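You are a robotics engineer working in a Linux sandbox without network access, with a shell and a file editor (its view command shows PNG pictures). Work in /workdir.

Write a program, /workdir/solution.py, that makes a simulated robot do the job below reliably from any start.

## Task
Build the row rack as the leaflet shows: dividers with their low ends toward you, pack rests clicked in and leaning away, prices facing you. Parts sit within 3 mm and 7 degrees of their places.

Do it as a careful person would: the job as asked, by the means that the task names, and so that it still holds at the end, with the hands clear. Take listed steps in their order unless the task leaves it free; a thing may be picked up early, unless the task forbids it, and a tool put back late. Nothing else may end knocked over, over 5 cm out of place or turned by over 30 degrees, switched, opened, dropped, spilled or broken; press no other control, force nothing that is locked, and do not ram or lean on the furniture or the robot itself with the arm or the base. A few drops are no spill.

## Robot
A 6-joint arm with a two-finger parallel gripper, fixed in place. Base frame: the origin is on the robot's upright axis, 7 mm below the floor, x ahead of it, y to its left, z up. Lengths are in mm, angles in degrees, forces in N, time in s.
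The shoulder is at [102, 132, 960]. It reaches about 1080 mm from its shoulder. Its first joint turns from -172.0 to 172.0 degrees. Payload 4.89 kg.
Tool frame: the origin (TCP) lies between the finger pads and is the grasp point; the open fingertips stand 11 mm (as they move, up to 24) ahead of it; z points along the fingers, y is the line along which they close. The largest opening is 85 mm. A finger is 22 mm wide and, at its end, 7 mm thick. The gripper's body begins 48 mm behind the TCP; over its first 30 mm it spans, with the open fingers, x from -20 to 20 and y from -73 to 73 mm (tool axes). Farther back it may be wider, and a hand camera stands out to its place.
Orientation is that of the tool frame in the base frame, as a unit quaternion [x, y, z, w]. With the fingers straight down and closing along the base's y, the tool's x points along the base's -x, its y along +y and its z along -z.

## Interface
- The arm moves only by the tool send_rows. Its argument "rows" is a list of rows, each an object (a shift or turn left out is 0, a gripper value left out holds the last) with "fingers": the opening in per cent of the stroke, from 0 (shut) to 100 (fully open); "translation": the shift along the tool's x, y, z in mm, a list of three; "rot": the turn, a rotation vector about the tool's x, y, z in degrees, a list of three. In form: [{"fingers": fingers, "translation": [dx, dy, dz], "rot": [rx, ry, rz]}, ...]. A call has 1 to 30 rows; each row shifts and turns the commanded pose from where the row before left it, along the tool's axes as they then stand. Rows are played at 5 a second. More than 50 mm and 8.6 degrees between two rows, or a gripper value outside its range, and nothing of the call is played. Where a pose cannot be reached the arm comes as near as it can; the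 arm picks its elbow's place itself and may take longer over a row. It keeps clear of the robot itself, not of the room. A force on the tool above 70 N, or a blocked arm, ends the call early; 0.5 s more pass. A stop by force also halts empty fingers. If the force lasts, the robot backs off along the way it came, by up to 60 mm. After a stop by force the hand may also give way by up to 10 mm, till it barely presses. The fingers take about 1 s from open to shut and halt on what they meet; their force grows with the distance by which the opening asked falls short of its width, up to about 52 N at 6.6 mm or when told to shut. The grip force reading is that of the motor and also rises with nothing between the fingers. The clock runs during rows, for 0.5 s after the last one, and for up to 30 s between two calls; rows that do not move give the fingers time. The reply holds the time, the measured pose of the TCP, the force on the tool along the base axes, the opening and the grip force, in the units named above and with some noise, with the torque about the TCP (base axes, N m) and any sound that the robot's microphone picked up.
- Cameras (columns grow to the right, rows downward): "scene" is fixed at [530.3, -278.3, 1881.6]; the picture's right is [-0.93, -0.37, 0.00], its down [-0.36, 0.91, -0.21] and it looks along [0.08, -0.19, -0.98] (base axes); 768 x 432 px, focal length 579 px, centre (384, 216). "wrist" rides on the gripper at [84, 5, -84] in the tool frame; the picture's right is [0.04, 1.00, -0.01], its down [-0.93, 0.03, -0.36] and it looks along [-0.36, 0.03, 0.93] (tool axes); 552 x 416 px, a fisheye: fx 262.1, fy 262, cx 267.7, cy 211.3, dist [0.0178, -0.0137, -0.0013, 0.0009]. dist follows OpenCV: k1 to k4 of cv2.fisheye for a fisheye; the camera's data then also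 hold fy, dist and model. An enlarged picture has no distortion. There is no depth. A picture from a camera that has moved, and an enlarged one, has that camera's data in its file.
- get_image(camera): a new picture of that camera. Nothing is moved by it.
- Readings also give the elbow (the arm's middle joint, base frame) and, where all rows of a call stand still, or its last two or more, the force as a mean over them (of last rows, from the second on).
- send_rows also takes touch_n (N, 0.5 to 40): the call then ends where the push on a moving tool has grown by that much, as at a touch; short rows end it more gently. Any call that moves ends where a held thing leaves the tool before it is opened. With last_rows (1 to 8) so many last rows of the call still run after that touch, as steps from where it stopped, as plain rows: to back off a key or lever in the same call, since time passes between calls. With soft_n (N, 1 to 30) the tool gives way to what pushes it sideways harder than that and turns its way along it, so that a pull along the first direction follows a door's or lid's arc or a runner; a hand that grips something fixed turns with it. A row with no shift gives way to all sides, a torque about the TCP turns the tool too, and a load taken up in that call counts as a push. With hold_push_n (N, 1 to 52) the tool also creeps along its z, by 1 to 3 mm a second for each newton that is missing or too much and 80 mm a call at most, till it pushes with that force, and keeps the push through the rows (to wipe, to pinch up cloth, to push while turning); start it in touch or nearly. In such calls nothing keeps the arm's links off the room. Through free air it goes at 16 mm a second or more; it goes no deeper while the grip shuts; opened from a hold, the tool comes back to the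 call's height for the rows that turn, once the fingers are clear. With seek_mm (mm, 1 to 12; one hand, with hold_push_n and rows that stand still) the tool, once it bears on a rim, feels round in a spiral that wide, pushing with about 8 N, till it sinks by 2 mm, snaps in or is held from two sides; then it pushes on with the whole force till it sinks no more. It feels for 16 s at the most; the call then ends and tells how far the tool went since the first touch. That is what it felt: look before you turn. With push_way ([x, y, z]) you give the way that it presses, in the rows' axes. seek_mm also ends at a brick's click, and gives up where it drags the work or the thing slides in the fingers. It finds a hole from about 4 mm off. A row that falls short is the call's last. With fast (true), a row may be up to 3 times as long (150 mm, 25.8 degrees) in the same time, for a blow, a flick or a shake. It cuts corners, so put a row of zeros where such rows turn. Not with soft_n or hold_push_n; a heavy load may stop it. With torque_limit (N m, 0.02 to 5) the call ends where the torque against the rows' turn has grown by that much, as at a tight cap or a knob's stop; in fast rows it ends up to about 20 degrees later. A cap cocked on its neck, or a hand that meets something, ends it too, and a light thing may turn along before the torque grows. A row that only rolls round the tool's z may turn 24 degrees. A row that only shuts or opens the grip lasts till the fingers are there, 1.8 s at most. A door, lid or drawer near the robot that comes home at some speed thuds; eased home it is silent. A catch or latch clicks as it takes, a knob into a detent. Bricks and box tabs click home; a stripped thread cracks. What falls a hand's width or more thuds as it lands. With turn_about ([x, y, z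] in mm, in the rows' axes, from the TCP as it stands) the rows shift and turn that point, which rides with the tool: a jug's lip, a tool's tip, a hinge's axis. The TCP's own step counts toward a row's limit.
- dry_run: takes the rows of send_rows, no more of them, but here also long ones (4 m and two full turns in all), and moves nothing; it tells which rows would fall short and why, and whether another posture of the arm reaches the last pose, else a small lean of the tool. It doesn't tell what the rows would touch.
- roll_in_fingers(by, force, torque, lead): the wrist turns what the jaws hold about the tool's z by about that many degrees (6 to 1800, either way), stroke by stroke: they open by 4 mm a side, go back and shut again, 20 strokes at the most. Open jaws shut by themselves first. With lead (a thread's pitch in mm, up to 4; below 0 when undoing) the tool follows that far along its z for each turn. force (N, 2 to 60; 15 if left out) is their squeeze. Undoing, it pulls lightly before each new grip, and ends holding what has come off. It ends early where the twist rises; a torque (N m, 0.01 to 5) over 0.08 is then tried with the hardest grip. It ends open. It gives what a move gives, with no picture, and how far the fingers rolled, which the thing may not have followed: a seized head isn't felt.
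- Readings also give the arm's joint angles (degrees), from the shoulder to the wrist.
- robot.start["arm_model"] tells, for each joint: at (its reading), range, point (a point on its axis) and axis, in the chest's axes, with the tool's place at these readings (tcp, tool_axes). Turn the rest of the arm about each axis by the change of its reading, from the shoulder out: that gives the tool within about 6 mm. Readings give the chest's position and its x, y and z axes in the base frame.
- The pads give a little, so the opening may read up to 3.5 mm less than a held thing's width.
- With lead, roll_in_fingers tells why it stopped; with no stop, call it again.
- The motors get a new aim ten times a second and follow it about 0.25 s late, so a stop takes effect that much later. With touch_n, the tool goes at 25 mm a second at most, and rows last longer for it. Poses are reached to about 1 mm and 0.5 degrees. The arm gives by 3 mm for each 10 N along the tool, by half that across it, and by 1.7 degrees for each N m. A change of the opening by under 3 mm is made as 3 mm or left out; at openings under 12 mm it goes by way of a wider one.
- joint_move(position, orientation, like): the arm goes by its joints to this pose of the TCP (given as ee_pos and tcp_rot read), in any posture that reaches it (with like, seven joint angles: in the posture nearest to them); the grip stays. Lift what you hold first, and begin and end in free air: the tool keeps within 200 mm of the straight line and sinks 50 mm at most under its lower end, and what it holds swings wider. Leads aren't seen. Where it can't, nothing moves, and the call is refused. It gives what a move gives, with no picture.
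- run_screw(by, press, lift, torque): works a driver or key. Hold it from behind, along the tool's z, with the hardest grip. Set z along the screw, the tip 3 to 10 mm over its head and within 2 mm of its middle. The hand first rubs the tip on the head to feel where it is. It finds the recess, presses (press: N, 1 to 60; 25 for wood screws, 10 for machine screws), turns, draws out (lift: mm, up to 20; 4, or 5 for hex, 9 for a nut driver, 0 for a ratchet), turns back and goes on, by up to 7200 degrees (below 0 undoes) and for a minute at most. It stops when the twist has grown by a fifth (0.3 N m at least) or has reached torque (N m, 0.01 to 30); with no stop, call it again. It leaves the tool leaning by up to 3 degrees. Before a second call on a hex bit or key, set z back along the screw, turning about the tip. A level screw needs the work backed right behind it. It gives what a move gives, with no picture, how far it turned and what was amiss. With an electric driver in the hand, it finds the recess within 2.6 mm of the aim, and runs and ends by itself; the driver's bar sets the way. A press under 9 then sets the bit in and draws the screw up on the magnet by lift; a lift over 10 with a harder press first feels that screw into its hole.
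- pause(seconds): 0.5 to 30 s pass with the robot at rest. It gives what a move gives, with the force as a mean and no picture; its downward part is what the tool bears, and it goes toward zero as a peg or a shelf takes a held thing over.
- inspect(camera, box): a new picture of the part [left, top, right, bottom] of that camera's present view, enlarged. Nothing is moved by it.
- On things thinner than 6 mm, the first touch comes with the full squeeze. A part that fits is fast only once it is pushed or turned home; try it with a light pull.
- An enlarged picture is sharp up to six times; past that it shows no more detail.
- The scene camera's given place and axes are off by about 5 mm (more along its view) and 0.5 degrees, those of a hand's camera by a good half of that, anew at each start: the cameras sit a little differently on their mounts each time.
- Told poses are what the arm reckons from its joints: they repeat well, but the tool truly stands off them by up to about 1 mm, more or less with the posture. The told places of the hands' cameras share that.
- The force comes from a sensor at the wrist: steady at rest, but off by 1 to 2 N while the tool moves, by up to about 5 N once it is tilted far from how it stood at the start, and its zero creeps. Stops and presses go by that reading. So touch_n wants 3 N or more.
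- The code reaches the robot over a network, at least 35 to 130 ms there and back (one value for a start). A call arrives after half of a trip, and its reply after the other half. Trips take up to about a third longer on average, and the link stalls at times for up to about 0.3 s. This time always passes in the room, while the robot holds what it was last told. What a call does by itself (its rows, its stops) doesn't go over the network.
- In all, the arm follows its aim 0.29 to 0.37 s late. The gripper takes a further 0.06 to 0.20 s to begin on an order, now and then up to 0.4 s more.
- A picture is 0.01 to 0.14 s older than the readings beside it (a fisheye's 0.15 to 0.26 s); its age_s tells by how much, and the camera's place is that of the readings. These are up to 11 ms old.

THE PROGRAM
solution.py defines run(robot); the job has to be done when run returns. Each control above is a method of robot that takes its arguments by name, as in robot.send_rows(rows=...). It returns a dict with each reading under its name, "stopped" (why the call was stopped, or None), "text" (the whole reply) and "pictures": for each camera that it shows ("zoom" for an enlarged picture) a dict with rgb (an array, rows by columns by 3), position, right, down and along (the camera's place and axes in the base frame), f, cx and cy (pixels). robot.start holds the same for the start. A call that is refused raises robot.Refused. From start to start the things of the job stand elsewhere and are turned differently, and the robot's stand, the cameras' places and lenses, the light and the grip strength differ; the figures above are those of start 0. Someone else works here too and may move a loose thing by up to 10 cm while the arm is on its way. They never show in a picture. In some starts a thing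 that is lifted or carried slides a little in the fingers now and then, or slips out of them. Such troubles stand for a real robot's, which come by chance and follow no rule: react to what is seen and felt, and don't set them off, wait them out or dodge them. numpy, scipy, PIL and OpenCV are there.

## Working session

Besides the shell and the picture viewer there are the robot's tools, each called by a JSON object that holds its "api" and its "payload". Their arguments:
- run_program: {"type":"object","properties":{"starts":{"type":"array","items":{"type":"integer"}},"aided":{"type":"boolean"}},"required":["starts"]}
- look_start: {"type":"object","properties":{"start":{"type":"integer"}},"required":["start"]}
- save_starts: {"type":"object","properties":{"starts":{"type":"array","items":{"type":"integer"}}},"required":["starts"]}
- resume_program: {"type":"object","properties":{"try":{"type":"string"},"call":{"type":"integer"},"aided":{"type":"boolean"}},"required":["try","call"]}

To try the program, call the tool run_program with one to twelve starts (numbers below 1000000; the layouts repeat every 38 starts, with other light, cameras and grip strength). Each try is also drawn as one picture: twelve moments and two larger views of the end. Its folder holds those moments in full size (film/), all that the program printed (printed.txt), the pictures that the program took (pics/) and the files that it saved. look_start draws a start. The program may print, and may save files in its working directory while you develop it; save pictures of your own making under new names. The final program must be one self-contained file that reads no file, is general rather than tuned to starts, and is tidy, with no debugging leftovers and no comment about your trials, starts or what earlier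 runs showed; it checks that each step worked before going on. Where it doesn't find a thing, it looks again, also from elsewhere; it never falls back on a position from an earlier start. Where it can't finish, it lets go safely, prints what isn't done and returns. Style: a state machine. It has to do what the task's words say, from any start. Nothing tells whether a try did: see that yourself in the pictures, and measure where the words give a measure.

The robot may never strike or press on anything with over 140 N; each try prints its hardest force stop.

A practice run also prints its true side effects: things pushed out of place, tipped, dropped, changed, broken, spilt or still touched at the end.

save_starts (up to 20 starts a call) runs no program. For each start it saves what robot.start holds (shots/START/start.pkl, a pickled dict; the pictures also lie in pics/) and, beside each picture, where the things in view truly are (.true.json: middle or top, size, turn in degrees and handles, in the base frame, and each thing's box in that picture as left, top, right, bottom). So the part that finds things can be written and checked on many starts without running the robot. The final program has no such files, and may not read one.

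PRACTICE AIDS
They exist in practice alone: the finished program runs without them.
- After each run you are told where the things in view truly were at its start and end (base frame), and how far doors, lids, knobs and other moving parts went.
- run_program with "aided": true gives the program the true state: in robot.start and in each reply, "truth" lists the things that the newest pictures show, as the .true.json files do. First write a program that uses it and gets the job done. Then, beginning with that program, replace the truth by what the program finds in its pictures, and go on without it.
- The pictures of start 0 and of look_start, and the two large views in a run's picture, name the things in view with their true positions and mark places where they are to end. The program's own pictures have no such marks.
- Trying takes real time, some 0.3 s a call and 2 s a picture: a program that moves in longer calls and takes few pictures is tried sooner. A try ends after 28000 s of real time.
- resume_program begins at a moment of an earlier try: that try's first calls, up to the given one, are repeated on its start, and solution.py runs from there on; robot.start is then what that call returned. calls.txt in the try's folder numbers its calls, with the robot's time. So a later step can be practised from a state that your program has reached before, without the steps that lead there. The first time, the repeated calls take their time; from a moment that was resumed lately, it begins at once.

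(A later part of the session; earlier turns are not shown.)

```bash
cd /workdir && cat src/10_geom.py src/20_arm.py
```

```text
"""Builds the row rack as its leaflet shows: pack rests, then dividers, then price fences.

Things are found by fitting edge models to pictures from several sides, and all else on the table is mapped by stereo.
Each part is measured, taken, lowered into its hole by touch and measured again; a part that is lost is looked for.
The state machine that does so is the class Builder at the end of the file.
"""
import collections
import contextlib
import enum
import functools
import heapq
import itertools

import cv2
import numpy as np
from scipy import ndimage
from scipy.optimize import least_squares
from scipy.spatial import ConvexHull, KDTree
from scipy.spatial.transform import Rotation

X, Y, Z = np.eye(3)


class Trouble(Exception):
    """A step did not work out."""


class Blocked(Trouble):
    """No grip gets a part home from where it is."""


class Stuck(Trouble):
    """There is no clear way for the arm."""


class Dropped(Trouble):
    """The part is no longer between the fingers."""


# --------------------------------------------------------------------------- poses (4 x 4, mm and degrees)

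def unit(v):
    v = np.asarray(v, float)
    return v / np.maximum(np.linalg.norm(v, axis=-1, keepdims=True), 1e-9)


def dot(a, b):
    return (a * b).sum(axis=-1)


def ramp(value, zero, one):
    return np.clip((value - zero) / (one - zero), 0, 1)


def pose(rotation=None, position=(0, 0, 0)):
    T = np.eye(4)
    if rotation is not None:
        T[:3, :3] = rotation
    T[:3, 3] = position
    return T


def frame(x, z, position=(0, 0, 0)):
    return pose(np.column_stack([x, np.cross(z, x), z]), position)


def shift(x=0.0, y=0.0, z=0.0):
    return pose(None, (x, y, z))


def turn(rotvec):
    return pose(cv2.Rodrigues(np.radians(np.asarray(rotvec, float)))[0])


def turn_about(rotvec, point):
    return shift(*point) @ turn(rotvec) @ inverse(shift(*point))


def half_turn(axis, point):
    return turn_about(180 * unit(axis), point)


def rotvec_of(T):
    return Rotation.from_matrix(T[:3, :3]).as_rotvec(degrees=True)


def twist(six):
    """The pose made of a shift (first three values) and a rotation vector (next three)."""
    return shift(*six[:3]) @ turn(six[3:6])


def inverse(T):
    return np.linalg.inv(T)


def apply(T, points):
    """Points moved by one pose, or by each of a stack of poses."""
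    moved = np.asarray(points, float) @ np.swapaxes(T[..., :3, :3], -1, -2)
    return moved + (T[:, None, :3, 3] if T.ndim == 3 and moved.ndim == 3 else T[..., :3, 3])


def gap(A, B):
    """Distance and angle between two poses."""
    D = inverse(A) @ B
    return np.linalg.norm(D[:3, 3]), np.degrees(np.arccos(np.clip((np.trace(D) - 2) / 2, -1, 1)))


def blend(A, B, share):
    T = A @ turn(share * rotvec_of(inverse(A) @ B))
    T[:3, 3] = A[:3, 3] + share * (B[:3, 3] - A[:3, 3])
    return T


def heading(v):
    return np.degrees(np.arctan2(v[1], v[0]))


def levelled(T):
    return shift(*T[:3, 3]) @ turn(Z * heading(T[:3, 0]))


def angle_between(a, b):
    return np.degrees(np.arccos(np.clip(dot(unit(a), unit(b)), -1, 1)))


def grid(x, y, z):
    return np.array(list(itertools.product(x, y, z)), float)


def disc(radius, step):
    """Level offsets within a radius."""
    steps = np.arange(-(radius // step), radius // step + 1) * step
    offsets = grid(steps, steps, [0])
    return offsets[np.linalg.norm(offsets, axis=1) <= radius]


# --------------------------------------------------------------------------- shapes

def block(cx, cy, length, width, z):
    return grid((cx - length / 2, cx + length / 2), (cy - width / 2, cy + width / 2), z)


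def rim(cx, cy, length, width, z):
    return block(cx, cy, length, width, (z,))[[0, 1, 3, 2]]


def rounded(corners):
    """Outline of a convex polygon given as (x, y, corner radius)."""
    corners = np.array(corners, float)
    outline = []
    for i, (x, y, radius) in enumerate(corners):
        here = np.array([x, y])
        a, b = unit(corners[i - 1, :2] - here), unit(corners[(i + 1) % len(corners), :2] - here)
        half = np.arccos(a @ b) / 2
        centre = here + unit(a + b) * radius / np.sin(half)
        first, last = (here + d * radius / np.tan(half) - centre for d in (a, b))
        outline += [centre + radius * unit(first + t * (last - first)) for t in np.linspace(0, 1, 5 if radius else 1)]
    return np.array(outline)


class Shape:
    """Convex solids with holes in their tops, and points along the edges that a camera can make out."""

    def __init__(self, solids, rims=(), spacing=3.0, scale=1.0):
        self.scale = scale
        self.solids = [scale * np.asarray(solid, float) for solid in solids]
        self.rims = [scale * loop for loop in rims]
        self.corners = np.vstack(self.solids)
        self.middle = (self.corners.min(axis=0) + self.corners.max(axis=0)) / 2
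        self.radius = np.linalg.norm(self.corners - self.middle, axis=1).max()
        self.planes, edges = [], []
        for solid in self.solids:
            hull = ConvexHull(solid)
            self.planes.append(np.unique(hull.equations.round(5), axis=0))
            for i, j in ((i, j) for i, row in enumerate(hull.neighbors) for j in row if j > i):
                first, second = hull.equations[i, :3], hull.equations[j, :3]
                if first @ second < 0.9999:
                    a, b = np.intersect1d(hull.simplices[i], hull.simplices[j])
                    edges.append((solid[a], solid[b], first, second))
        for loop in self.rims:
            edges += [(a, b, Z, unit(np.cross(b - a, Z))) for a, b in zip(loop, np.roll(loop, -1, axis=0))]
        rows = []
        for a, b, first, second in edges:
            count = int(round(np.linalg.norm(b - a) / spacing))
            rows += [(a + (b - a) * (i + 0.5) / count, unit(b - a), first, second) for i in range(count)]
        self.points, self.tangents, self.side_a, self.side_b = (np.array(column) for column in zip(*rows))
        self.sharp = dot(self.side_a, self.side_b) < 0.85
        self.on_top = np.maximum(self.side_a[:, 2], self.side_b[:, 2]) > 0.999

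    def distance(self, points):
        """About how far points (in the shape's frame) lie outside the shape; negative inside."""
        return np.min([(points @ p[:, :3].T + p[:, 3]).max(axis=-1) for p in self.planes], axis=0)

    def hides(self, eye, points, grow=-0.15):
        """Which points (in the shape's frame) the shape hides from the eye."""
        hidden = False
        for planes in self.planes:
            start = points @ planes[:, :3].T + planes[:, 3] - grow
            slope = (eye - points) @ planes[:, :3].T + 1e-9
            cross = -start / slope
            enter = np.where(slope < 0, cross, 0).max(axis=-1, initial=0)
            leave = np.where(slope > 0, cross, 1).min(axis=-1)
            hidden = hidden | ((enter < leave) & (leave < 1))
        return hidden

    def salience(self, eye):
        """How well each edge point shows from the eye: 1 on an outline, less on a crease, 0 if hidden."""
        sight = unit(eye - self.points)
        a, b = dot(sight, self.side_a), dot(sight, self.side_b)
        shown = (np.maximum(a, b) > 0) & ~self.hides(eye, self.points)
        return shown * np.where(np.minimum(a, b) < 0, 1.0, 0.4 * self.sharp)


class Thing:
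    """A shape at a pose."""

    def __init__(self, shape, T):
        self.shape, self.T = shape, T

    @property
    def middle(self):
        return apply(self.T, self.shape.middle)

    @property
    def corners(self):
        return apply(self.T, self.shape.corners)

    def hides(self, eye, points, grow=0.3):
        eye, points = (apply(inverse(self.T), p) for p in (eye, points))
        near = np.linalg.norm(np.cross(unit(points - eye), self.shape.middle - eye), axis=-1) < self.shape.radius + grow
        if near.any():
            near[near] = self.shape.hides(eye, points[near], grow)
        return near


# --------------------------------------------------------------------------- the arm and the hand

STROKE = 85.0                 # largest opening of the fingers
PAD = 22.0                    # width of a finger
CLEARANCE = 12.0              # how much wider than a part the fingers are opened
ROW_MM, ROW_DEG = 40.0, 7.5   # longest step of one row
LINK_RADIUS = 62.0            # spheres of this size wrap the forearm and the wrist
STAND = (92, 215, -174)       # the front top corner of the robot's stand, from its first joint
GIVE = (0.2, 0.2, 0.45)       # how far the arm gives along the tool's axes, in mm for each newton
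STILL = {"translation": [0, 0, 0]}


class Kinematics:
    """Closed-form kinematics of the six-joint arm, elbow up, for stacks of poses; lengths from the arm model."""

    def __init__(self, start):
        model = start["arm_model"]
        points = np.delete(np.array(model["point"], float), 2, axis=0) + start["chest position"]
        axes = unit(np.delete(np.array(model["axis"], float), 2, axis=0))
        tcp = np.array(model["tcp"]) + start["chest position"]
        self.origin = points[0]
        self.upper, self.fore = (np.linalg.norm(np.cross(points[i + 1] - points[i], axes[1])) for i in (1, 2))
        self.side = (points[4] - self.origin) @ axes[1]
        self.link = abs((tcp - points[4]) @ axes[4])
        self.tool = (tcp - points[4]) @ axes[5]
        self.low, self.high = np.delete(np.array(model["range"], float), 2, axis=0).T + [[2.5], [-2.5]]
        self.low[::2], self.high[::2] = (-102, 14, 18), (102, 157, 162)   # facing ahead, neither stretched nor folded

    @staticmethod
    def _axes(q1, pitch):
        out = np.cos(q1)[:, None] * X + np.sin(q1)[:, None] * Y
        return out, np.cross(Z, out), out * np.cos(pitch)[:, None] - Z * np.sin(pitch)[:, None]

    def _links(self, q):
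        q1, q2, q3, q4 = np.radians(q[:, :4]).T
        out, across, link = self._axes(q1, q2 + q3 - q4)
        elbow = self.origin + self.upper * (out * np.sin(q2)[:, None] + Z * np.cos(q2)[:, None])
        wrist = elbow + self.fore * (out * np.sin(q2 + q3)[:, None] + Z * np.cos(q2 + q3)[:, None])
        return elbow, wrist, across, link

    def forward(self, q):
        _, wrist, across, link = self._links(q)
        q5, q6 = np.radians(q[:, 4:]).T[..., None]
        z = across * np.cos(q5) - np.cross(link, across) * np.sin(q5)
        x = -link * np.cos(q6) - np.cross(z, link) * np.sin(q6)
        tcp = wrist + self.side * across + self.link * link + self.tool * z
        return np.array([frame(*row) for row in zip(x, z, tcp)])

    def solve(self, poses):
        """Joint angles for tool poses, and the degrees left to the nearest limit (negative: out of reach)."""
        x, y, z, tcp = np.moveaxis(poses[:, :3], 2, 0)
        centre = tcp - self.tool * z - self.origin
        radius = np.maximum(np.hypot(centre[:, 0], centre[:, 1]), self.side)
        q1 = np.arctan2(centre[:, 1], centre[:, 0]) - np.arcsin(self.side / radius)
        pitch = np.arctan2(-z[:, 0] * np.cos(q1) - z[:, 1] * np.sin(q1), -z[:, 2])
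        out, across, link = self._axes(q1, pitch)
        wrist = centre - self.link * link - self.side * across
        far, up = dot(wrist, out), wrist[:, 2]
        bend = np.clip((far ** 2 + up ** 2 - self.upper ** 2 - self.fore ** 2) / (2 * self.upper * self.fore), -1, 1)
        q3 = np.arccos(bend)
        q2 = np.arctan2(far, up) - np.arctan2(self.fore * np.sin(q3), self.upper + self.fore * bend)
        q5, q6 = np.arccos(np.clip(dot(z, across), -1, 1)), np.arctan2(dot(y, link), -dot(x, link))
        q = np.degrees(np.column_stack([q1, q2, q3, q2 + q3 - pitch, q5, q6]))
        off_stand = [np.linalg.norm(np.maximum(np.column_stack([p[:, 0], np.abs(p[:, 1]), p[:, 2]]) - STAND, 0), axis=1)
                     for p in (wrist, centre, tcp - self.origin)]
        off_forearm = np.maximum(225 - q[:, 3], 138 - q[:, 4])
        off_wrist = 144 + 20 * np.sin(q6 - np.radians(53)) ** 2 - q[:, 4]
        off_body = np.minimum(np.min(off_stand, axis=0) - 88, far - 160) / 3
        return q, np.min([*(q - self.low).T, *(self.high - q).T, off_forearm, off_wrist, off_body], axis=0)

    def spheres(self, q):
        """Centres of the spheres along the forearm and the wrist."""
        elbow, wrist, across, link = self._links(q)
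        centres = [elbow + t * (wrist - elbow) for t in np.linspace(0, 1.04, 7)]
        centres += [wrist + 0.5 * self.side * across]
        centres += [wrist + self.side * across + t * self.link * link for t in (-0.15, 0.4, 1)]
        return np.stack(centres, axis=1)


def tip_ahead(opening):
    """How far the fingertips stand ahead of the TCP."""
    return np.sqrt(57.15 ** 2 - (opening / 2 - 5.3) ** 2) - 32.6


class Hand:
    """The gripper's outline in the tool frame, with the fingers anywhere between two openings."""

    def __init__(self, camera, narrow, wide):
        def fingers(profile):
            return [[(s * x, side * (opening / 2 + y), tip_ahead(opening) - back)
                     for opening in (narrow, wide) for x, y, back in profile for s in (-1, 1)] for side in (-1, 1)]

        pads = fingers([(11, 0, 0), (11, 7, 0), (11, 0, 38), (11, 7, 38)])
        backs = fingers([(7.5, 7, 5), (7.5, 13, 11), (7.5, 7, 50), (7.5, 31, 45), (7.5, 33, 52)])
        links = fingers([(19.5, 0, 41), (19.5, 5, 37), (19.5, 13, 38), (13.5, 32, 45), (19.5, 0, 52)])
        links = [np.vstack([link, grid((-19.5, 19.5), (side * 8, side * 68), [-85])])
                 for link, side in zip(links, (-1, 1))]
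        ring = np.radians(np.arange(0, 360, 22.5))
        body = [[(r * np.cos(a), r * np.sin(a), z) for a in ring for r, z in ((43, -80), (43, -190), (46, -290))],
                np.vstack([block(0, 0, 60, 50, [-48]), block(0, 0, 86, 70, [-56, -80])]),
                grid((-55, -30), (-14, 14), (-115, -74)),
                grid((30, camera[0] + 24), (camera[1] - 17, camera[1] + 17), (camera[2] - 30, camera[2] + 9))]
        self.shape = Shape(pads + backs + links + body, spacing=50)
        near, far = Shape(pads + backs, spacing=4), Shape(links + body, spacing=14)
        self.finger_points, self.body_points = (np.vstack([s.points, s.corners]) for s in (near, far))


class Arm:
    """Sends the tool along poses and keeps the newest readings."""

    def __init__(self, robot):
        self.robot = robot
        self.kinematics = Kinematics(robot.start)
        self.heard = ""
        self.read(robot.start)
        self.aim, self.doubt = self.tool, 0.0   # the commanded pose, and how little it is to be trusted
        self.bad_poses = []                     # where the hand has failed to take or to put a part
        self.camera = inverse(self.tool) @ camera_pose(robot.start["pictures"]["wrist"])
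        self._hand = functools.lru_cache(None)(functools.partial(Hand, self.camera[:3, 3]))

    def hand(self, narrow, wide=None):
        return self._hand(round(narrow), round(narrow if wide is None else wide))

    def read(self, reply):
        self.tool = pose(Rotation.from_quat(reply["tcp_rot"]).as_matrix(), reply["ee_pos"])
        self.joints = np.delete(np.array(reply["joint angles"], float), 2)
        self.force = np.array(reply.get("mean force", reply["force"]), float)
        self.opening = reply["opening"]
        self.stopped = reply.get("stopped") or ""
        self.heard += str(reply.get("heard", ""))

    def send(self, rows, **options):
        try:
            reply = self.robot.send_rows(rows=rows, **options)
        except self.robot.Refused as refusal:
            raise Trouble(f"a move was refused ({refusal})") from refusal
        self.read(reply)
        if self.stopped or "hold_push_n" in options or "out of reach" in reply["text"]:
            self.aim, self.doubt = self.tool, 1.0
        if "left the tool" in self.stopped:
            raise Dropped("the part slipped out of the fingers")
        if "out of reach" in reply["text"] and "hold_push_n" not in options:
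            raise Trouble("the arm fell short of its aim")
        if self.stopped and not options:
            raise Trouble(f"the arm was {self.stopped}")

    def rows(self, poses):
        steps = [inverse(before) @ after for before, after in zip([self.aim, *poses], poses)]
        return [{"translation": step[:3, 3].tolist(), "rot": rotvec_of(step).tolist()} for step in steps]

    def can_follow(self, poses):
        return "fall short" not in self.robot.dry_run(rows=self.rows(poses[::-1 - len(poses) // 30][::-1]))["text"]

    def follow(self, poses, opening=None, settle=2, **options):
        """Passes through the poses, one row each, and tells whether a touch ended the move."""
        rows = self.rows(poses)
        if opening is not None:
            rows[0]["fingers"] = 100 * min(opening / STROKE, 1.0)
        rows += [STILL] * settle
        for i in range(0, len(rows), 30):
            self.send(rows[i:i + 30], **options)
            if self.stopped:
                return True
            self.aim = poses[:i + 30][-1]
        return False

    @staticmethod
    def steps(start, end, mm=ROW_MM):
        distance, angle = gap(start, end)
        count = int(max(distance / mm, angle / ROW_DEG)) + 1
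        return [blend(start, end, (i + 1) / count) for i in range(count)]

    def line(self, T, mm=15.0, **options):
        return self.follow(self.steps(self.aim, T, mm), **options)

    def nudge(self, offset, mm=15.0, **options):
        return self.line(shift(*offset) @ self.aim, mm, **options)

    def push(self, way, newtons, **options):
        self.send([STILL] * 5, hold_push_n=newtons, push_way=(way @ self.tool[:3, :3]).tolist(), **options)

    def ease(self, free):
        """Backs off till the force is about the one read in free air."""
        for _ in range(4):
            if np.linalg.norm(self.force - free) > 2.5:
                self.nudge(self.tool[:3, :3] @ (GIVE * ((self.force - free) @ self.tool[:3, :3])))

    def settle_aim(self):
        """In free air the tool stands where it is commanded, so its readings correct a doubtful aim."""
        self.aim = blend(self.aim, self.tool, self.doubt)
        self.doubt /= 1 + self.doubt

    def grip(self, opening):
        self.send([{"fingers": 100 * min(opening / STROKE, 1.0)}])
```

```bash
cd /workdir && cat src/80_handle.py src/90_job.py
```

```text
# --------------------------------------------------------------------------- taking a part and putting it down

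SEATED = 5.5   # a part is in its hole once the hand is this near to where that would have it
PROBES = np.array([(0, 0), (0, -0.9), (0, 0.9), (0.9, 0), (-0.9, 0), (0, 0)])   # aims to try after meeting the rim


def still_there(view, world, part):
    """Whether a picture shows a part where it was measured."""
    others = world.things(part)
    T = refine([view], part.shape, part.T, (1, 1, 1, 1, 1, 1), (2, 1.5, 1), others)
    return support([view], part.shape, T, others) > 0.58 and gap(T, part.T)[0] < 4


def squared_up(held, grip):
    """A part's pose in the tool frame once the closing fingers have centred it and laid it against the pads."""
    off = held @ grip
    return shift(off[0, 3], 0, off[2, 3]) @ turn(Y * rotvec_of(off)[1]) @ inverse(grip)


def close_on(arm, kind, tool, grip):
    """From the hover over a part: goes down to it by feel and grips it."""
    out, width, flat, free = way_out(tool), kind.widths[grip], kind.by_edges[grip], arm.force
    reach = (tip_ahead(arm.opening) - tip_ahead(width)) * (tool[:3, 2] @ out)   # the tips sink as they close
    if arm.line(shift(*-out * (reach + 3) * flat) @ tool, 4, touch_n=6):
        arm.ease(free)
        arm.nudge(out * (reach - (2 if flat else 0.4)))
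        if (arm.tool[:3, 3] - tool[:3, 3]) @ out > (2.5 if flat else 4):
            raise Trouble("the fingers met something on the way to the part")
    arm.grip(max(width - 12, 0))
    if abs(arm.opening - width) > np.clip(0.17 * width, 1.5, 3.5):
        raise Trouble("the fingers did not close on the part")


def take(mover, part, tool, grip):
    """From the hover over a part: grips it and lifts it."""
    arm = mover.arm
    close_on(arm, part.kind, tool, grip)
    mover.load = Thing(part.shape, squared_up(inverse(arm.tool) @ part.T, part.kind.grips[grip]))
    part.T = None
    if arm.nudge(18 * Z, touch_n=15):
        part.T, mover.load = arm.tool @ mover.load.T, None
        raise Trouble("the part is stuck")


def fit_load(view, mover, guesses, slide, swivel):
    """The best of some guesses at the held part's pose in the hand, made exact within the play that the pads leave."""
    tool, shape, closing = mover.arm.tool, mover.load.shape, np.abs(mover.load.T[1, :3])
    sigma = (*(0.2 + slide * (1 - closing)), *(0.2 + swivel * closing))
    fits = [refine([view], shape, tool @ held, sigma, (2, 1.5, 1, 0.7)) for held in guesses]
    return best_of(Match(support([view], shape, T, slack=0.5), inverse(tool) @ T) for T in fits)


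def measure_load(view, mover, part, held):
    """Finds the held part's pose in the hand near a guess, in a picture from the present pose."""
    tool = mover.arm.tool
    poses = [tool @ turn(Y * angle) @ held for angle in range(-15, 16, 3)]
    hits = search([view], part.shape, part.likeness, poses, disc(24, 1.5) @ tool[:3, [0, 2, 1]].T, 1.5, keep=4)
    return fit_load(view, mover, [held, *(inverse(tool) @ T for _, T in hits)], 3, 3)


def show_load(mover, eyes, part):
    """Holds the part's side up to the scene camera and measures how it sits in the fingers."""
    arm, world, eye = mover.arm, mover.world, eyes.scene_camera[:3, 3]
    poses = np.array([world.on_board(x, -230, z) @ turn(Z * yaw) @ frame(X, -Z) @ turn(X * lean) @ shift(z=-30)
                      for x, z, yaw in grid((-100, 50, 200), (60, 100, 150), range(0, 360, 15)) for lean in (-50, 50)])
    poses = poses[mover.airy(poses, arm.hand(arm.opening), world.terrain())]
    q, spare = arm.kinematics.solve(poses)
    sight = unit(eye - poses[:, :3, 3])
    links = np.linalg.norm(np.cross(arm.kinematics.spheres(q) - eye, sight[:, None]), axis=2).min(axis=1)
    cost = np.abs(q - arm.joints).max(axis=1) + 60 * ramp(spare, 8, 0) + 0.5 * poses[:, 2, 3]
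    cost += 600 * ramp(np.abs(dot(sight, poses[:, :3, 1])), 0.8, 0.5) + 600 * ramp(links, 140, 60)
    mover.travel(poses[np.argsort(cost)[:6]])
    corners = apply(arm.tool @ mover.load.T, part.shape.corners)
    view = eyes.zoom("scene", corners, 25)
    from_afar, *twins = (measure_load(view, mover, part, held) for held in mover.load.T @ part.kind.look_alikes)
    if best_of(twins).score > from_afar.score + 0.15:
        from_afar = best_of(twins)
    if from_afar.score < 0.4:
        raise Trouble("it can't be seen how the part sits in the fingers")
    guesses = [shift(x) @ from_afar.T for x in (0, -1.5, 1.5)]   # the scene camera's own place is not exact
    mover.load.T = fit_load(eyes.zoom("wrist", corners, 25), mover, guesses, 1.5, 0).T


def bring_over(mover, eyes, part, place):
    """Carries the part over a place and checks from there where the hole is and how the part sits in the fingers."""
    arm, load = mover.arm, mover.load
    mover.travel([shift(*place.up * (place.depth + 25)) @ place.T @ inverse(load.T)])
    if place.depth:
        view = eyes.zoom("wrist", apply(place.T, part.shape.corners), 50)
        if not track_host([view], mover, place.host, 12):
            find_hosts(mover, eyes)
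            raise Trouble("the place has been moved")
    if part.kind.name == "pack rest":
        held = measure_load(eyes.zoom("wrist", apply(arm.tool @ load.T, part.shape.corners), 15), mover, part, load.T)
        if held.score > SEEN and max(gap(held.T, load.T)) > 3:
            show_load(mover, eyes, part)
            mover.travel([shift(*place.up * (place.depth + 25)) @ place.T @ inverse(load.T)])


def lower(mover, place):
    """Lowers the part onto its place, feeling for the hole if it meets the rim; tells whether it got there."""
    arm, seated = mover.arm, place.T @ inverse(mover.load.T)

    def height():
        return (arm.tool[:3, 3] - seated[:3, 3]) @ place.up

    links = arm.kinematics.spheres(arm.kinematics.solve(seated[None])[0])
    if links[..., 2].min() - LINK_RADIUS < mover.world.on_board(0, 0, TABLE_TOP)[2, 3]:
        raise Trouble("as the part sits in the fingers, the wrist would meet the table")
    arm.line(shift(*place.up * (place.depth + 22)) @ seated)
    if not place.depth:
        arm.line(shift(*-6 * place.up) @ seated, 2.5, touch_n=4)
        return height() < 15
    rim_at = place.depth
    for aside in PROBES @ place.host.T[:3, :2].T:
        if not arm.line(shift(*aside + place.up * (rim_at + 4)) @ seated, 4, settle=0, touch_n=8):
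            arm.line(shift(*aside - 6 * place.up) @ seated, 2.5, touch_n=6)
        rim_at = max(height(), place.depth)
        if not -1.5 < height() - place.depth < 4:
            break
    if SEATED < height() < place.depth + 4:
        arm.push(-place.up, 9, seek_mm=3)
    return -SEATED < height() < SEATED


def click_in(arm, place, free):
    """Presses a pack rest till it snaps in; tells whether it did, by the sound or else by a light pull."""
    for newtons in (20, 30, 40, 50):
        if "snap" not in arm.heard:
            arm.push(-place.up, newtons)
    arm.ease(free)
    if "snap" in arm.heard or arm.nudge(5 * place.up, 0.7, touch_n=5):
        return True
    arm.nudge(-7 * place.up, 2, touch_n=6)
    return False


def let_go(mover, part):
    """Opens the fingers and draws them clear of the part."""
    arm = mover.arm
    if mover.load:
        part.T, mover.load = arm.tool @ mover.load.T, None
    arm.grip(arm.opening + CLEARANCE)
    arm.nudge(HOVER * way_out(arm.tool), 10)
    arm.settle_aim()


def set_aside(mover, part, attitude):
    """Puts the held part down on a free spot of the table, with the tool tilted as in a given pose."""
    arm, world, terrain = mover.arm, mover.world, mover.world.terrain()
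    spots = [world.on_board(x, -260, TABLE_TOP)[:3, 3] for x in (100, 0, 200, -100, 300)]
    spots.sort(key=lambda spot: terrain.above(spot + disc(70, 5)).min() < -3)
    mover.travel([shift(*spot + 110 * Z) @ turn(Z * yaw) @ pose(attitude[:3, :3])
                  for spot in spots for yaw in (0, -45, 45, -90, 90)])
    arm.nudge(-110 * Z, 4, touch_n=4)
    let_go(mover, part)


# --------------------------------------------------------------------------- the job, as a state machine

MOST_ROUNDS = 3          # of looking for the kit, and of checking the finished rack
MOST_MISSES = 4          # mishaps with a part in the hand, after which it is put aside
MOST_TRIES = 30          # takes and mishaps after which a part is given up
TOLERANCE = (2.6, 5.5)   # how far off its home, in mm and degrees, a part may be seen


class State(enum.Enum):
    SURVEY = enum.auto()     # find the base and the board, calibrate the cameras
    STOCK = enum.auto()      # read the leaflet, find the parts, map what else stands about
    CHOOSE = enum.auto()     # name the next part
    LOCATE = enum.auto()     # measure where it is
    SEARCH = enum.auto()     # look for it if it isn't where it was
    JUDGE = enum.auto()      # tell whether it sits in a home of its
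    PLAN = enum.auto()       # choose a grip and a place, or a drag
    DRAG = enum.auto()       # slide it to where it can be taken
    SLIDE = enum.auto()      # slide the base out of its way, or back again
    TAKE = enum.auto()       # lift it
    PUT = enum.auto()        # set it into its home, or down on its way there
    RETHINK = enum.auto()    # after a failed put: measure the grip anew and choose a place anew
    ASIDE = enum.auto()      # where that doesn't help: put it on the table
    WITHDRAW = enum.auto()   # where the arm finds no way: draw back by feel
    INSPECT = enum.auto()    # check the whole rack
    FINISH = enum.auto()     # tell what isn't done, empty the hand and draw it back
    DONE = enum.auto()


def sits_in(part, T, home, leeway=1.0):
    """Whether a part seen at pose T is in a home; it can't truly be lower than the home's floor."""
    off = shift(*-part.shape.middle) @ inverse(home.T) @ T @ shift(*part.shape.middle)
    off[2, 3] = max(off[2, 3], off[2, 3] / 3)
    return np.all(np.divide(gap(np.eye(4), off), TOLERANCE) < leeway)


class Builder:
    """Each state is the method of its name, which gives the next state or raises Trouble."""

    def __init__(self, robot):
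        self.arm = Arm(robot)
        self.eyes = Eyes(robot, self.arm)
        self.mover = Mover(self.arm, self.eyes)
        self.world = self.part = self.match = self.hop = self.track = None
        self.views, self.failed_looks, self.misses, self.inspections = [], 0, 0, 0
        self.slides = []   # the poses that the base is yet to be slid to, the next one last

    def run(self):
        state = State.SURVEY
        while state is not State.DONE:
            try:
                state = getattr(self, state.name.lower())()
            except Trouble as trouble:
                print(f"{state.name}: {trouble}")
                state = self.after(state, trouble)

    def after(self, state, trouble):
        """The state to go on with after a trouble."""
        if state in (State.SURVEY, State.STOCK):
            self.failed_looks += 1
            return State.SURVEY if self.failed_looks < MOST_ROUNDS else State.FINISH
        if state in (State.INSPECT, State.FINISH):
            return State(state.value + 1)
        if state is State.SLIDE:
            return State.CHOOSE
        part = self.part
        part.tries, self.misses = part.tries + 1, self.misses + 1
        if isinstance(trouble, Blocked):   # what was mapped right beside the part may be the part itself
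            off = part.shape.distance(apply(inverse(part.T), self.world.clutter))
            self.world.clutter, part.blocked = self.world.clutter[off > 20], part.blocked + 1
        if isinstance(trouble, Dropped):
            part.T, part.last_spot, self.mover.load = None, self.arm.tool[:3, 3], None
            part.haunts = [T for T in (self.match.T, self.hop.place.T) if np.hypot(*(T - self.arm.tool)[:2, 3]) < 70]
        return State.WITHDRAW if isinstance(trouble, Stuck) and state is not State.WITHDRAW else self.go_on()

    def go_on(self):
        if not self.mover.load:
            return State.CHOOSE
        if self.misses <= MOST_MISSES:
            return State.RETHINK
        return State.ASIDE if self.misses <= 2 * MOST_MISSES else State.FINISH

    def survey(self):
        self.mover.park()
        self.world, self.views = survey(self.mover, self.eyes, 25 * self.failed_looks)
        return State.STOCK

    def stock(self):
        world, reliefs = self.world, overviews(self.mover, self.eyes, 25 * self.failed_looks)
        from_wrist = [relief.view for relief in reliefs]
        views = [*self.views[1:], *from_wrist, *scene_tiles(self.mover, self.eyes)]
        place_leaflet(world, views)
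        world.parts = kit_parts(world, self.arm, read_leaflet(world, views), backdrops(world, from_wrist))
        take_stock(views, world, np.vstack([relief.points for relief in reliefs]))
        world.clutter = clutter_in(world, reliefs)
        return State.CHOOSE

    def choose(self):
        left = [part for part in self.world.parts if not part.home and part.tries < MOST_TRIES and part.blocked < 5]
        steps = [part.kind for part in left]
        left.sort(key=lambda part: (part.blocked > 2, steps.index(part.kind), part.blocked > 1))
        self.part = left[0] if left else None
        if self.part:
            return State.LOCATE
        if self.slides and all(part.home for part in self.world.parts):
            return State.SLIDE
        return State.INSPECT if self.inspections < MOST_ROUNDS else State.FINISH

    def locate(self):
        part, self.match = self.part, Match()
        if part.T is not None:
            part.last_spot, part.haunts = part.middle, [part.T]
        return State.JUDGE if self.check(part.haunts) > SURE else State.SEARCH

    def check(self, guesses):
        """Looks closely at guessed poses till the part is surely found; gives the best score so far."""
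        for guess in guesses:
            if self.match.score <= SURE:
                self.match = best_of([self.match, look_closely(self.mover, self.eyes, self.part, guess)])
        return self.match.score

    def search(self):
        mover, eyes, part = self.mover, self.eyes, self.part
        part.T, part.price_seen = None, False
        if part.last_spot is not None and self.check(candidates_near(mover, eyes, part, part.last_spot)) > SEEN:
            return State.JUDGE
        if self.check(candidates_anywhere(mover, eyes, part)) > SEEN:
            return State.JUDGE
        part.tries += MOST_TRIES // 2
        raise Trouble(f"a {part.kind.name} is nowhere to be seen")

    def judge(self):
        part, world, views = self.part, self.world, self.match.views
        part.T = self.match.T
        world.clutter = unexplained(world, world.clutter)
        if part.kind.name != "pack rest" and part.kind.lies(part.T):
            lying = world.terrain(but=part).settled(part.kind, part.T)
            part.T = lying if np.all(np.less(gap(lying, part.T), (3, 5))) else part.T
        if part.kind.name == "fence":
            turn_by_price(views, world, part)
        home = min(part.homes, key=lambda place: gap(place.T, part.T)[0])
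        near_home = gap(home.T, part.T)[0] < 15
        if near_home and track_host(views, self.mover, world.base, 12) and sits_in(part, part.T, home):
            if part.kind.name == "fence" and not part.price_seen:
                raise Trouble("the price on the fence is not to be seen")
            if part.kind.name != "pack rest" or part.clicked:
                part.home = home
        return State.CHOOSE if part.home else State.PLAN

    def plan(self):
        part, world = self.part, self.world
        self.hop = plan_hop(self.arm, world, part)
        if self.hop.cost > AWKWARD and part.kind.lies(part.T):
            if not self.slides and self.handle() and hemmed_in(world, part):
                self.slides = [world.base.T, world.base.T @ shift(y=SLIDE_BACK)]
                return State.SLIDE
            self.track = plan_drag(self.arm, world, part, self.hop.cost - 20)
            if self.track is not None:
                return State.DRAG
        if self.hop.place is None:
            raise Blocked(f"there is no way to take the {part.kind.name} home")
        return State.TAKE

    def drag(self):
        part = self.part
        drag(self.mover, self.track)
        part.T, part.tries = self.track[-1] @ inverse(self.track[0]) @ part.T, part.tries + 1
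        part.T = self.world.terrain(but=part).settled(part.kind, shift(z=20) @ part.T)
        part.drag_aims.append(part.T)
        return State.CHOOSE

    def handle(self):
        """The fitted pack rest that is nearest to the middle of the base."""
        rests = [part for part in self.world.parts if part.home and part.clicked]
        return min(rests, key=lambda part: abs(part.home.local[0, 3]), default=None)

    def slide(self):
        slide_base(self.mover, self.handle(), self.slides.pop())
        find_hosts(self.mover, self.eyes)
        return State.CHOOSE

    def take(self):
        part, (_, tool, grip, _) = self.part, self.hop
        part.tries += 1
        self.arm.bad_poses.append(tool)
        self.mover.travel([shift(*HOVER * way_out(tool)) @ tool], part.kind.widths[grip] + CLEARANCE)
        if not still_there(self.eyes.zoom("wrist", part.corners), self.world, part):
            raise Trouble(f"the {part.kind.name} is no longer where it was")
        try:
            take(self.mover, part, tool, grip)
        except Trouble:
            if not self.mover.load:
                let_go(self.mover, part)
            raise
        self.arm.bad_poses.pop()
        part.clicked, part.drag_aims, self.misses = False, [], 0
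        return State.PUT

    def put(self):
        arm, mover, part, place = self.arm, self.mover, self.part, self.hop.place
        bring_over(mover, self.eyes, part, place)
        free, arm.heard = arm.force, ""
        if not lower(mover, place):
            arm.nudge(HOVER * place.up, 10)
            arm.settle_aim()
            raise Trouble(f"the {part.kind.name} did not go in")
        clicked = part.kind.name == "pack rest" and place in part.homes and click_in(arm, place, free)
        arm.ease(free)
        let_go(mover, part)
        part.clicked = clicked and "pop" not in arm.heard
        return State.CHOOSE

    def rethink(self):
        part, grip, grips = self.part, self.hop.grip, self.part.kind.grips
        self.arm.bad_poses.append(self.hop.place.T @ grips[grip])
        if self.misses > 1:
            find_hosts(self.mover, self.eyes)
        show_load(self.mover, self.eyes, part)
        off = [sum(gap(inverse(self.mover.load.T), T)) for T in grips]
        grip = np.argmin(off) if off[grip] > 20 else grip
        place = ways_home(self.arm, self.world, part, np.where(np.arange(len(grips)) == grip, 0, np.inf))[1][grip]
        if place is None:
            return State.ASIDE
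        self.hop = self.hop._replace(grip=grip, place=place)
        return State.PUT

    def aside(self):
        set_aside(self.mover, self.part, self.hop.tool)
        return State.CHOOSE

    def withdraw(self):
        arm, rise = self.arm, np.clip(self.world.board.T[2, 3] + 180 - self.arm.tool[2, 3], 0, 50)
        arm.nudge(rise * Z + (70 - rise) * unit((arm.kinematics.origin - arm.tool[:3, 3]) * (1, 1, 0)), touch_n=8)
        self.mover.park()
        return self.go_on()

    def inspect(self):
        world, self.inspections = self.world, self.inspections + 1
        views = views_of(self.mover, self.eyes, world.base.corners, 330, 50, 3)
        if not track_host(views, self.mover, world.base, 12):
            find_hosts(self.mover, self.eyes)
        fitted = [part for part in world.parts if part.home]
        for part in fitted:
            match = best_match(views, world, part, [part.T @ turn(X * lean) for lean in (-3, 0, 3)])
            if match.score < SEEN or not sits_in(part, match.T, part.home, 1.4):
                part.home = None
        return State.FINISH if all(part.home for part in fitted) else State.CHOOSE

    def finish(self):
        parts = self.world.parts if self.world else []
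        missing = [part.kind.name for part in parts if not part.home] if parts else ["any part"]
        print("Not fitted: " + ", ".join(missing) if missing else "The rack is built.")
        if self.mover.load:
            self.aside()
        self.mover.park()
        return State.DONE


def run(robot):
    Builder(robot).run()
```

```bash
cd /workdir && cat src/67_track.py src/70_plan.py src/85_room.py
```

```text
# --------------------------------------------------------------------------- keeping track of things

def views_of(mover, eyes, points, distance, margin, count, **wishes):
    """Wrist pictures of some points from several sides."""
    views = []
    for _ in range(count):
        mover.look_at((points.min(axis=0) + points.max(axis=0)) / 2, distance, views, **wishes)
        views.append(eyes.zoom("wrist", points, margin))
    return views


def track_host(views, mover, host, radius):
    """Updates the pose of the base or the board, and of what is fitted; tells whether it was seen within a radius."""
    world, white = mover.world, host is mover.world.base
    others = world.things(host) + ([Thing(mover.load.shape, mover.arm.tool @ mover.load.T)] if mover.load else [])
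    turned = [host.T @ turn(Z * yaw) for yaw in 1.5 * np.arange(-(radius // 6), radius // 6 + 1)]
    guesses = search(views, host.shape, anything, turned, disc(radius, 2.5), 2.5, others, 2, 180)
    fits = [refine(views, host.shape, T, (3, 3, 0.05, 0.02, 0.02, 1), (3, 2, 1.5, 1, 0.7), others, white)
            for T in (host.T, *(T for _, T in guesses))]
    scores = [support(views, host.shape, T, others, white) for T in fits]
    if max(scores) < 0.45:
        return False
    clearly_moved = max(scores) > scores[0] + 0.06   # a picture may show none of the edges that fix it lengthwise
    world.move(host, fits[np.argmax(scores) if clearly_moved else 0])
    return True


def find_hosts(mover, eyes):
    """Finds the board and the base anew after one of them has been moved."""
    world = mover.world
    views = views_of(mover, eyes, world.base.corners, 360, 120, 3)
    if not (track_host(views, mover, world.board, 120) and track_host(views, mover, world.base, 120)):
        raise Trouble("the base is no longer to be seen")


def nearby_guesses(views, world, part, T):
    """The likeliest poses of a part near one, or near its look-alikes."""
    middle, guesses = apply(T, part.shape.middle), [T]
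    offsets = np.vstack([disc(16, 2) + Z * rise for rise in (-6, -3, 0, 3, 6)])
    for start in T @ part.kind.look_alikes:
        poses = [turn_about(rotvec, middle) @ start for rotvec in grid((-8, 0, 8), (-8, 0, 8), range(-12, 13, 4))]
        guesses += [T for _, T in search(views, part.shape, part.likeness, poses, offsets, 2, world.things(part), 3)]
    return guesses


def look_closely(mover, eyes, part, guess):
    """Matches a part to pictures from near by, about where it is guessed to be."""
    facing = None if part.kind.name == "pack rest" else -guess[:3, 1]
    views = views_of(mover, eyes, apply(guess, part.shape.corners), 200, 35, 3, facing=facing, but=part)
    return best_match(views, mover.world, part, nearby_guesses(views, mover.world, part, guess))


def tumbled_guesses(views, world, part, spot):
    """The likeliest poses of a part that stands or leans near a spot, in any way."""
    poses = [pose(rotation) @ shift(*-part.shape.middle) for rotation in Rotation.random(3000, 1).as_matrix()]
    poses += [turn(Z * yaw) @ shift(*-part.shape.middle) for yaw in range(0, 360, 8)]
    spots = np.vstack([spot + disc(30, 5) + Z * rise for rise in range(-24, 9, 8)])
    return [T for _, T in search(clearest(views, spot, 3), part.shape, part.likeness, poses, spots, 5,
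                                 world.things(part), 12, 36)]


def candidates(world, part, reliefs, area):
    """The likeliest poses of a lost part in wide pictures of an area."""
    views, chosen = [relief.view for relief in reliefs], []
    raised = unexplained(world, np.vstack([relief.points for relief in reliefs]))
    raised = raised[KDTree(area[:, :2]).query(raised[:, :2])[0] < 100]
    if part.last_spot is not None:   # what stood about while the part was seen elsewhere is something else
        raised = raised[KDTree(world.clutter).query(raised)[0] > 8]
    guesses = [[T] for T in lying_guesses(views, world, part, area, [0])]
    guesses += [tumbled_guesses(views, world, part, spot) for spot in likely_spots(views, world, part, raised, 3)]
    for match in sorted((best_match(views, world, part, some) for some in guesses), key=lambda match: -match.score):
        corners = apply(match.T, part.shape.corners)
        if match.score > 0.7 * SEEN and all(part.shape.distance(apply(inverse(T), corners)).max() > 4 for T in chosen):
            chosen.append(match.T)
    return chosen[:4]


def candidates_near(mover, eyes, part, spot):
    spot, reliefs = mover.world.ground(spot[None])[0], []
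    for _ in range(3):
        mover.look_at(spot, 300, [relief.view for relief in reliefs], like=from_above(mover.world, spot, 300, 0))
        reliefs.append(relief_round(mover, eyes, spot))
    return candidates(mover.world, part, reliefs, spot + disc(170, 3))


def candidates_anywhere(mover, eyes, part):
    table = apply(mover.world.board.T, grid(*(np.arange(low, high, 3) for low, high in zip(*TABLE)), [TABLE_TOP]))
    table = table[~mover.world.leaflet.hides(eyes.scene_camera[:3, 3], table)]
    return candidates(mover.world, part, overviews(mover, eyes, 5 * part.tries), table)


# --------------------------------------------------------------------------- planning how a part gets home
# A part that can't be set in with the grip that lifts it is put down on the way and taken anew: one hop each time.

HOVER = 40.0      # how far off a grip or a place the hand stops to look
HOP_COST = 70.0
LEANS = (0, -7, 7, -14, 14)   # a loose plate squares itself up to fingers that lean this much

Hop = collections.namedtuple("Hop", "cost tool grip place", defaults=(np.inf, None, None, None))


class Place:
    """A pose for a part on the base or the board, sunk some depth into a hole."""

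    def __init__(self, host, at, orientation, depth):
        scale = host.shape.scale
        self.host, self.local, self.depth = host, shift(*scale * np.array(at)) @ orientation, scale * depth

    @property
    def T(self):
        return self.host.T @ self.local

    @property
    def up(self):
        return self.host.T[:3, 2]


def kit_parts(world, arm, colours, behind):
    """The parts, with the places where each may sit, in the order of the leaflet's steps."""
    def homes(holes, yaw):
        return [Place(world.base, (*at, -SLOT_DEPTH), turn(Z * yaw), SLOT_DEPTH) for at in holes]

    rest, divider, fence = (kind(world.scale, arm) for kind in (rest_kind, divider_kind, fence_kind))
    sockets, slots, fronts = homes(SOCKETS, 0), homes(DIVIDER_SLOTS, 90), homes(FENCE_SLOTS, 0)
    return [*(Part(rest, blackness, sockets) for _ in sockets), *(Part(divider, greyness, slots) for _ in slots),
            *(Part(fence, hue_likeness(colour, *behind), [home]) for colour, home in zip(colours, fronts))]


def stopovers(world, kind):
    """Groups of places to put a part down on its way; from each group it can go on to an earlier one."""
    board, flips = world.board, [np.eye(4), turn(Z * 180)]
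    if kind.name == "pack rest":
        groups = [[Place(board, (*at, HOLDER_TOP - SLOT_DEPTH), flip, SLOT_DEPTH)
                   for at in REST_HOLDERS for flip in flips],
                  [Place(world.base, (*at, -SLOT_DEPTH), flips[1], SLOT_DEPTH) for at in SOCKETS]]
    else:
        slots = [(at, flip @ turn(Z * 90)) for at in DIVIDER_HOLDERS for flip in flips]
        slots += [(at, flip) for at in FENCE_HOLDERS for flip in flips if kind.name == "fence"]
        half = kind.shape.corners[:, 0].max()
        ends = [shift(-7, 0, half) @ turn(-Y * 90)] if kind.name == "divider" else [
            shift(-side * kind.shape.middle[2], 0, half) @ turn(Y * side * 90) for side in (-1, 1)]
        groups = [[Place(board, (*at, HOLDER_FLOOR), along @ stance, 12.3) for at, along in slots for stance in stances]
                  for stances in ([np.eye(4)], ends)]
    spots = sorted(grid(range(-150, 251, 100), (-240, -300), [TABLE_TOP]).tolist(), key=lambda at: abs(at[0] - 100))
    on_table = [(at, kind.lying) for at in spots] + [(at, [np.eye(4)]) for at in spots if kind.name == "pack rest"]
    return groups + [[Place(board, at, turn(Z * yaw) @ stance, 0) for yaw in range(0, 360, 30) for stance in stances]
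                     for at, stances in on_table]


def way_out(tools):
    """The direction nearest to straight up in which open fingers leave a part."""
    closing = tools[..., :3, 1]
    return unit(Z - closing * closing[..., 2:])


def leaned(angle):
    """Leans the hand toward one of its fingers, about their tips."""
    return shift(z=17 - 0.3 * abs(angle)) @ turn(X * angle) @ shift(z=-17)


def grip_costs(arm, terrain, kind, T, wanted, lean=0):
    """How awkward each of the wanted grips is on a part at pose T; infinite where the hand can't get there."""
    costs = np.full(len(kind.grips), np.inf)
    tools = T @ kind.grips @ leaned(lean)
    wanted = wanted & (tools[:, 2, 2] < 0.05) & (np.abs(tools[:, 2, 1]) < np.where(kind.by_edges, 0.14, 0.8))
    for width in np.unique(kind.widths[wanted]):
        chosen = np.flatnonzero(wanted & (kind.widths == width))
        hand, cost = arm.hand(width, width + CLEARANCE), np.zeros(len(costs))
        for distance in (0, HOVER / 2, HOVER + 20):
            poses = tools[chosen]
            poses[:, :3, 3] += distance * way_out(poses)
            q, spare = arm.kinematics.solve(poses)
            good = (spare > 0) & terrain.clears_links(arm.kinematics.spheres(q))
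            chosen, poses, spare = chosen[good], poses[good], spare[good]
            room = terrain.room(poses, hand)
            own = arm.hand(width + CLEARANCE).shape.distance(apply(inverse(poses) @ T, kind.probes))
            cost[chosen] = np.maximum(cost[chosen], 50 * ramp(room, 9, 0) ** 2 + 30 * ramp(spare, 6, 0))
            chosen = chosen[(room >= 0) & (own.min(axis=1, initial=9) > 1)]
        costs[chosen] = cost[chosen] + 0.15 * angle_between(tools[chosen, :3, 2], -Z)
    costs += 600 * np.abs(tools[:, 2, 1]) * kind.by_edges
    for off in (inverse(bad) @ tools for bad in arm.bad_poses):
        costs += 40 * ramp(np.linalg.norm(off[:, :3, 3], axis=1) + 0.5 * angle_between(off[:, :3, 2], Z), 30, 0)
    return costs


def vacant(terrain, shape, place):
    """Whether nothing but its host is where a part would be at a place."""
    points = apply(place.T, shape.points)
    proud = apply(place.local, shape.points)[:, 2]
    proud = proud - proud.min() - place.depth
    return terrain.above(points[proud > -0.5], 2 if place.depth else len(MARGINS) - 1).min() > -2.5


def free_homes(arm, world, terrain, part):
    """A part's empty homes, the nearest first; but the socket that most grips reach is kept for the last pack rest."""
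    kind = part.kind
    others = [apply(other.T, other.kind.bulk) for other in world.things(part) if other in world.parts]
    homes = [home for home in part.homes
             if all(kind.shape.distance(apply(inverse(home.T), points)).min() > 1 for points in others)]
    if kind.name == "pack rest":
        return sorted(homes, key=lambda home: np.isfinite(grip_costs(arm, terrain, kind, home.T, True)).sum())
    return sorted(homes, key=lambda home: gap(home.T, arm.tool if part.T is None else part.T)[0])


def ways_home(arm, world, part, takes):
    """For each grip, what its cheapest way home costs and where that leads first; takes tells which grips matter."""
    kind, terrain = part.kind, world.terrain(but=part)
    onward, targets = np.full(len(takes), np.inf), np.full(len(takes), None)
    for stage, group in enumerate([free_homes(arm, world, terrain, part), *stopovers(world, kind)]):
        if np.min(takes + onward) < (min(stage, 3) + 0.3) * 1.3 * HOP_COST:
            break
        known = onward.copy()
        for rank, place in enumerate(group):
            if stage == 0 or vacant(terrain, kind.shape, place):
                wanted = np.isfinite(takes) | np.isfinite(known) | (place.depth > 0)
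                here = grip_costs(arm, terrain, kind, place.T, wanted)
                here = here + kind.costs + (HOP_COST + np.min(here + known) if stage else 20 * rank)
                targets[here < onward], onward = place, np.minimum(here, onward)
    return onward, targets


def plan_hop(arm, world, part):
    """How awkward it is to take a part, with which tool pose and grip, and where to; no place if there is no way."""
    kind, terrain = part.kind, world.terrain(but=part)
    by_faces = kind.widths < 2 * PLATE
    takes = np.array([grip_costs(arm, terrain, kind, part.T, by_faces | (lean == 0), lean) + 8 * abs(lean)
                      for lean in LEANS])
    if np.isinf(takes).all():
        return Hop()
    onward, targets = ways_home(arm, world, part, takes.min(axis=0))
    lean, grip = np.unravel_index(np.argmin(takes + onward), takes.shape)
    if np.isinf(takes[lean, grip] + onward[grip]):
        return Hop()
    return Hop(takes[lean, grip], part.T @ kind.grips[grip] @ leaned(LEANS[lean]), grip, targets[grip])


# --------------------------------------------------------------------------- making room to take a part

AWKWARD = 42.0          # a take that costs more than this is worth a drag
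DRAG_STEP = (5, 5, 6)   # mm along the board's axes, and degrees
DRAG_OPENING = 16.0
SLIDE_BACK = 40.0       # how far the base makes way for a part that has fallen in front of it


def top_of(kind, T):
    """Where fingertips that come down over a part's centre meet it."""
    points, centre = apply(T, kind.bulk), apply(T, kind.centre)
    return np.array([*centre[:2], points[np.hypot(*(points - centre)[:, :2].T) < 18, 2].max()])


def can_press(arm, terrain, tools):
    """At which tool poses the arm and the nearly shut hand have room."""
    q, spare = arm.kinematics.solve(tools)
    good, hand = (spare > 1) & terrain.clears_links(arm.kinematics.spheres(q)), arm.hand(DRAG_OPENING)
    for points, level in ((hand.finger_points, 1), (hand.body_points, BODY_LEVEL)):
        good[good] = terrain.above(apply(tools[good], points), level).min(axis=1) > 1
    return good


def upsets(terrain, kind, T):
    """Whether a part that has been slid to pose T tips over or drops there."""
    return np.any(np.greater(gap(terrain.settled(kind, T), T), (4, 6)))


def drags(arm, world, part):
    """Where fingertips can slide a lying part, the nearest first: the effort, the part's pose, the tool's track.

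    A track ends soon after the part tips over or drops off a ledge, since it has to be measured anew there;
    each drag that has not freed the part makes it end later.
    """
    kind, terrain = part.kind, world.terrain(but=part)
    pivot = pose(world.board.T[:3, :3], top_of(kind, part.T))
    tools = np.array([pivot @ turn(Z * yaw) @ frame(X, -Z) @ turn(Y * tilt)
                      @ shift(np.sign(tilt) * PAD / 2, 0, -tip_ahead(DRAG_OPENING))
                      for tilt in (0, -30, 30, -55, 55) for yaw in range(0, 360, 30)])
    tools = tools[can_press(arm, terrain, tools) & can_press(arm, terrain, shift(z=HOVER + 20) @ tools)]
    queue, seen = [(0, (0, 0, 0), part.T, tools[:10, None], None)], {(0, 0, 0)}
    while queue and len(seen) < 9000:
        effort, cell, T, tracks, end = heapq.heappop(queue)
        if any(cell):
            yield effort, T, tracks[0, :end]
        caught = np.sum(terrain.above(apply(T, kind.bulk), 1) < -LEDGE)
        for axis, sign in itertools.product(range(3), (-1, 1)):
            step = sign * DRAG_STEP[axis] * np.eye(3)[axis]
            after, about = tuple(np.add(cell, step)), pivot @ shift(*cell[:2])
            motion = about @ (turn(step) if axis == 2 else shift(*step)) @ inverse(about)
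            if after in seen or np.sum(terrain.above(apply(motion @ T, kind.bulk), 1) < -LEDGE) > caught:
                continue
            seen.add(after)
            lying, upset = terrain.settled(kind, motion @ T), upsets(terrain, kind, motion @ T)
            rise = top_of(kind, lying)[2] - top_of(kind, T)[2]
            tools = shift(z=rise) @ motion @ tracks[:, -1]
            longer = np.concatenate([tracks, tools[:, None]], axis=1)[can_press(arm, terrain, tools)]
            if len(longer) and kind.lies(lying):
                to_leaflet = world.leaflet.shape.distance(apply(inverse(world.leaflet.T) @ lying, kind.probes)).min()
                more = (2 if axis == 2 else 1) + 8 * upset + 3 * max(rise, 0) + 3 * ramp(to_leaflet, 25, 10)
                cut = len(longer[0]) + 1 + 2 * len(part.drag_aims) if upset else None
                heapq.heappush(queue, (effort + more, after, lying, longer, end or cut))


def plan_drag(arm, world, part, to_beat):
    """The tool's track that brings a part to where it is the least awkward to take, if that beats a given cost."""
    terrain, best = world.terrain(but=part), None
    onward = ways_home(arm, world, part, np.full(len(part.kind.grips), 1e6))[0]
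    for effort, T, track in drags(arm, world, part):
        if 0.5 * effort + 5 > to_beat:
            break
        in_vain = [np.linalg.norm(apply(T - aim, part.shape.corners), axis=1).mean() for aim in part.drag_aims]
        cost = 0.5 * effort + 12 * ramp(np.array(in_vain), 30, 10).sum()
        cost += grip_costs(arm, terrain, part.kind, T, np.isfinite(onward) & (cost < to_beat)).min()
        if cost < to_beat and not any(upsets(terrain, part.kind, shift(*off) @ T) for off in disc(6, 6)):
            to_beat, best = cost - 3, track
    return best


def drag(mover, track):
    """Sets the fingertips down on a part and slides it along, pressing all the way."""
    arm = mover.arm
    mover.travel([shift(z=HOVER) @ track[0]], DRAG_OPENING)
    touched = arm.line(shift(z=-20) @ track[0], 4, touch_n=4)
    if touched:
        level = [arm.aim @ inverse(track[0]) @ shift(z=track[0][2, 3] - T[2, 3]) @ T for T in track]
        poses = [level[0]] * 4 + [blend(a, b, share) for a, b in zip(level, level[1:]) for share in (0.5, 1)]
        arm.follow(poses, hold_push_n=7, push_way=(-Z @ arm.aim[:3, :3]).tolist())
    arm.nudge(HOVER * Z, 10)
    arm.settle_aim()
    if not touched:
        raise Trouble("the fingertips did not meet the part")


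def hemmed_in(world, part):
    """Whether a part lies between the base and the fences' holder, with room behind the base to slide it back."""
    x, y, _ = apply(inverse(world.base.T), part.middle) / world.scale
    behind = apply(world.base.T, world.scale * grid(range(-162, 163, 3), range(72, 64 + int(SLIDE_BACK), 3), [-12]))
    return abs(x) < 190 and -140 < y < -50 and world.terrain().above(behind, 2).min() > 0


def slide_base(mover, handle, goal):
    """Slides the base to a pose by one of its pack rests."""
    arm, world, kind = mover.arm, mover.world, handle.kind
    motion, tools = goal @ inverse(world.base.T), handle.T @ kind.grips
    in_reach = arm.kinematics.solve(shift(z=HOVER) @ motion @ tools)[1] > 1
    costs = grip_costs(arm, world.terrain(but=handle), kind, handle.T, in_reach) + kind.costs
    if np.isinf(costs).all():
        raise Trouble("there is no way to take hold of the base")
    grip = np.argmin(costs)
    mover.travel([shift(*HOVER * way_out(tools[grip])) @ tools[grip]], kind.widths[grip] + CLEARANCE)
    try:
        close_on(arm, kind, tools[grip], grip)
        end, free, arm.heard = motion @ arm.aim, arm.force, ""
        if arm.line(end, 3, touch_n=20):
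            arm.ease(free)
        world.move(world.base, shift(*(arm.aim - end)[:2, 3]) @ goal)
    finally:
        let_go(mover, handle)
    if "pop" in arm.heard:
        handle.home, handle.clicked = None, False
```

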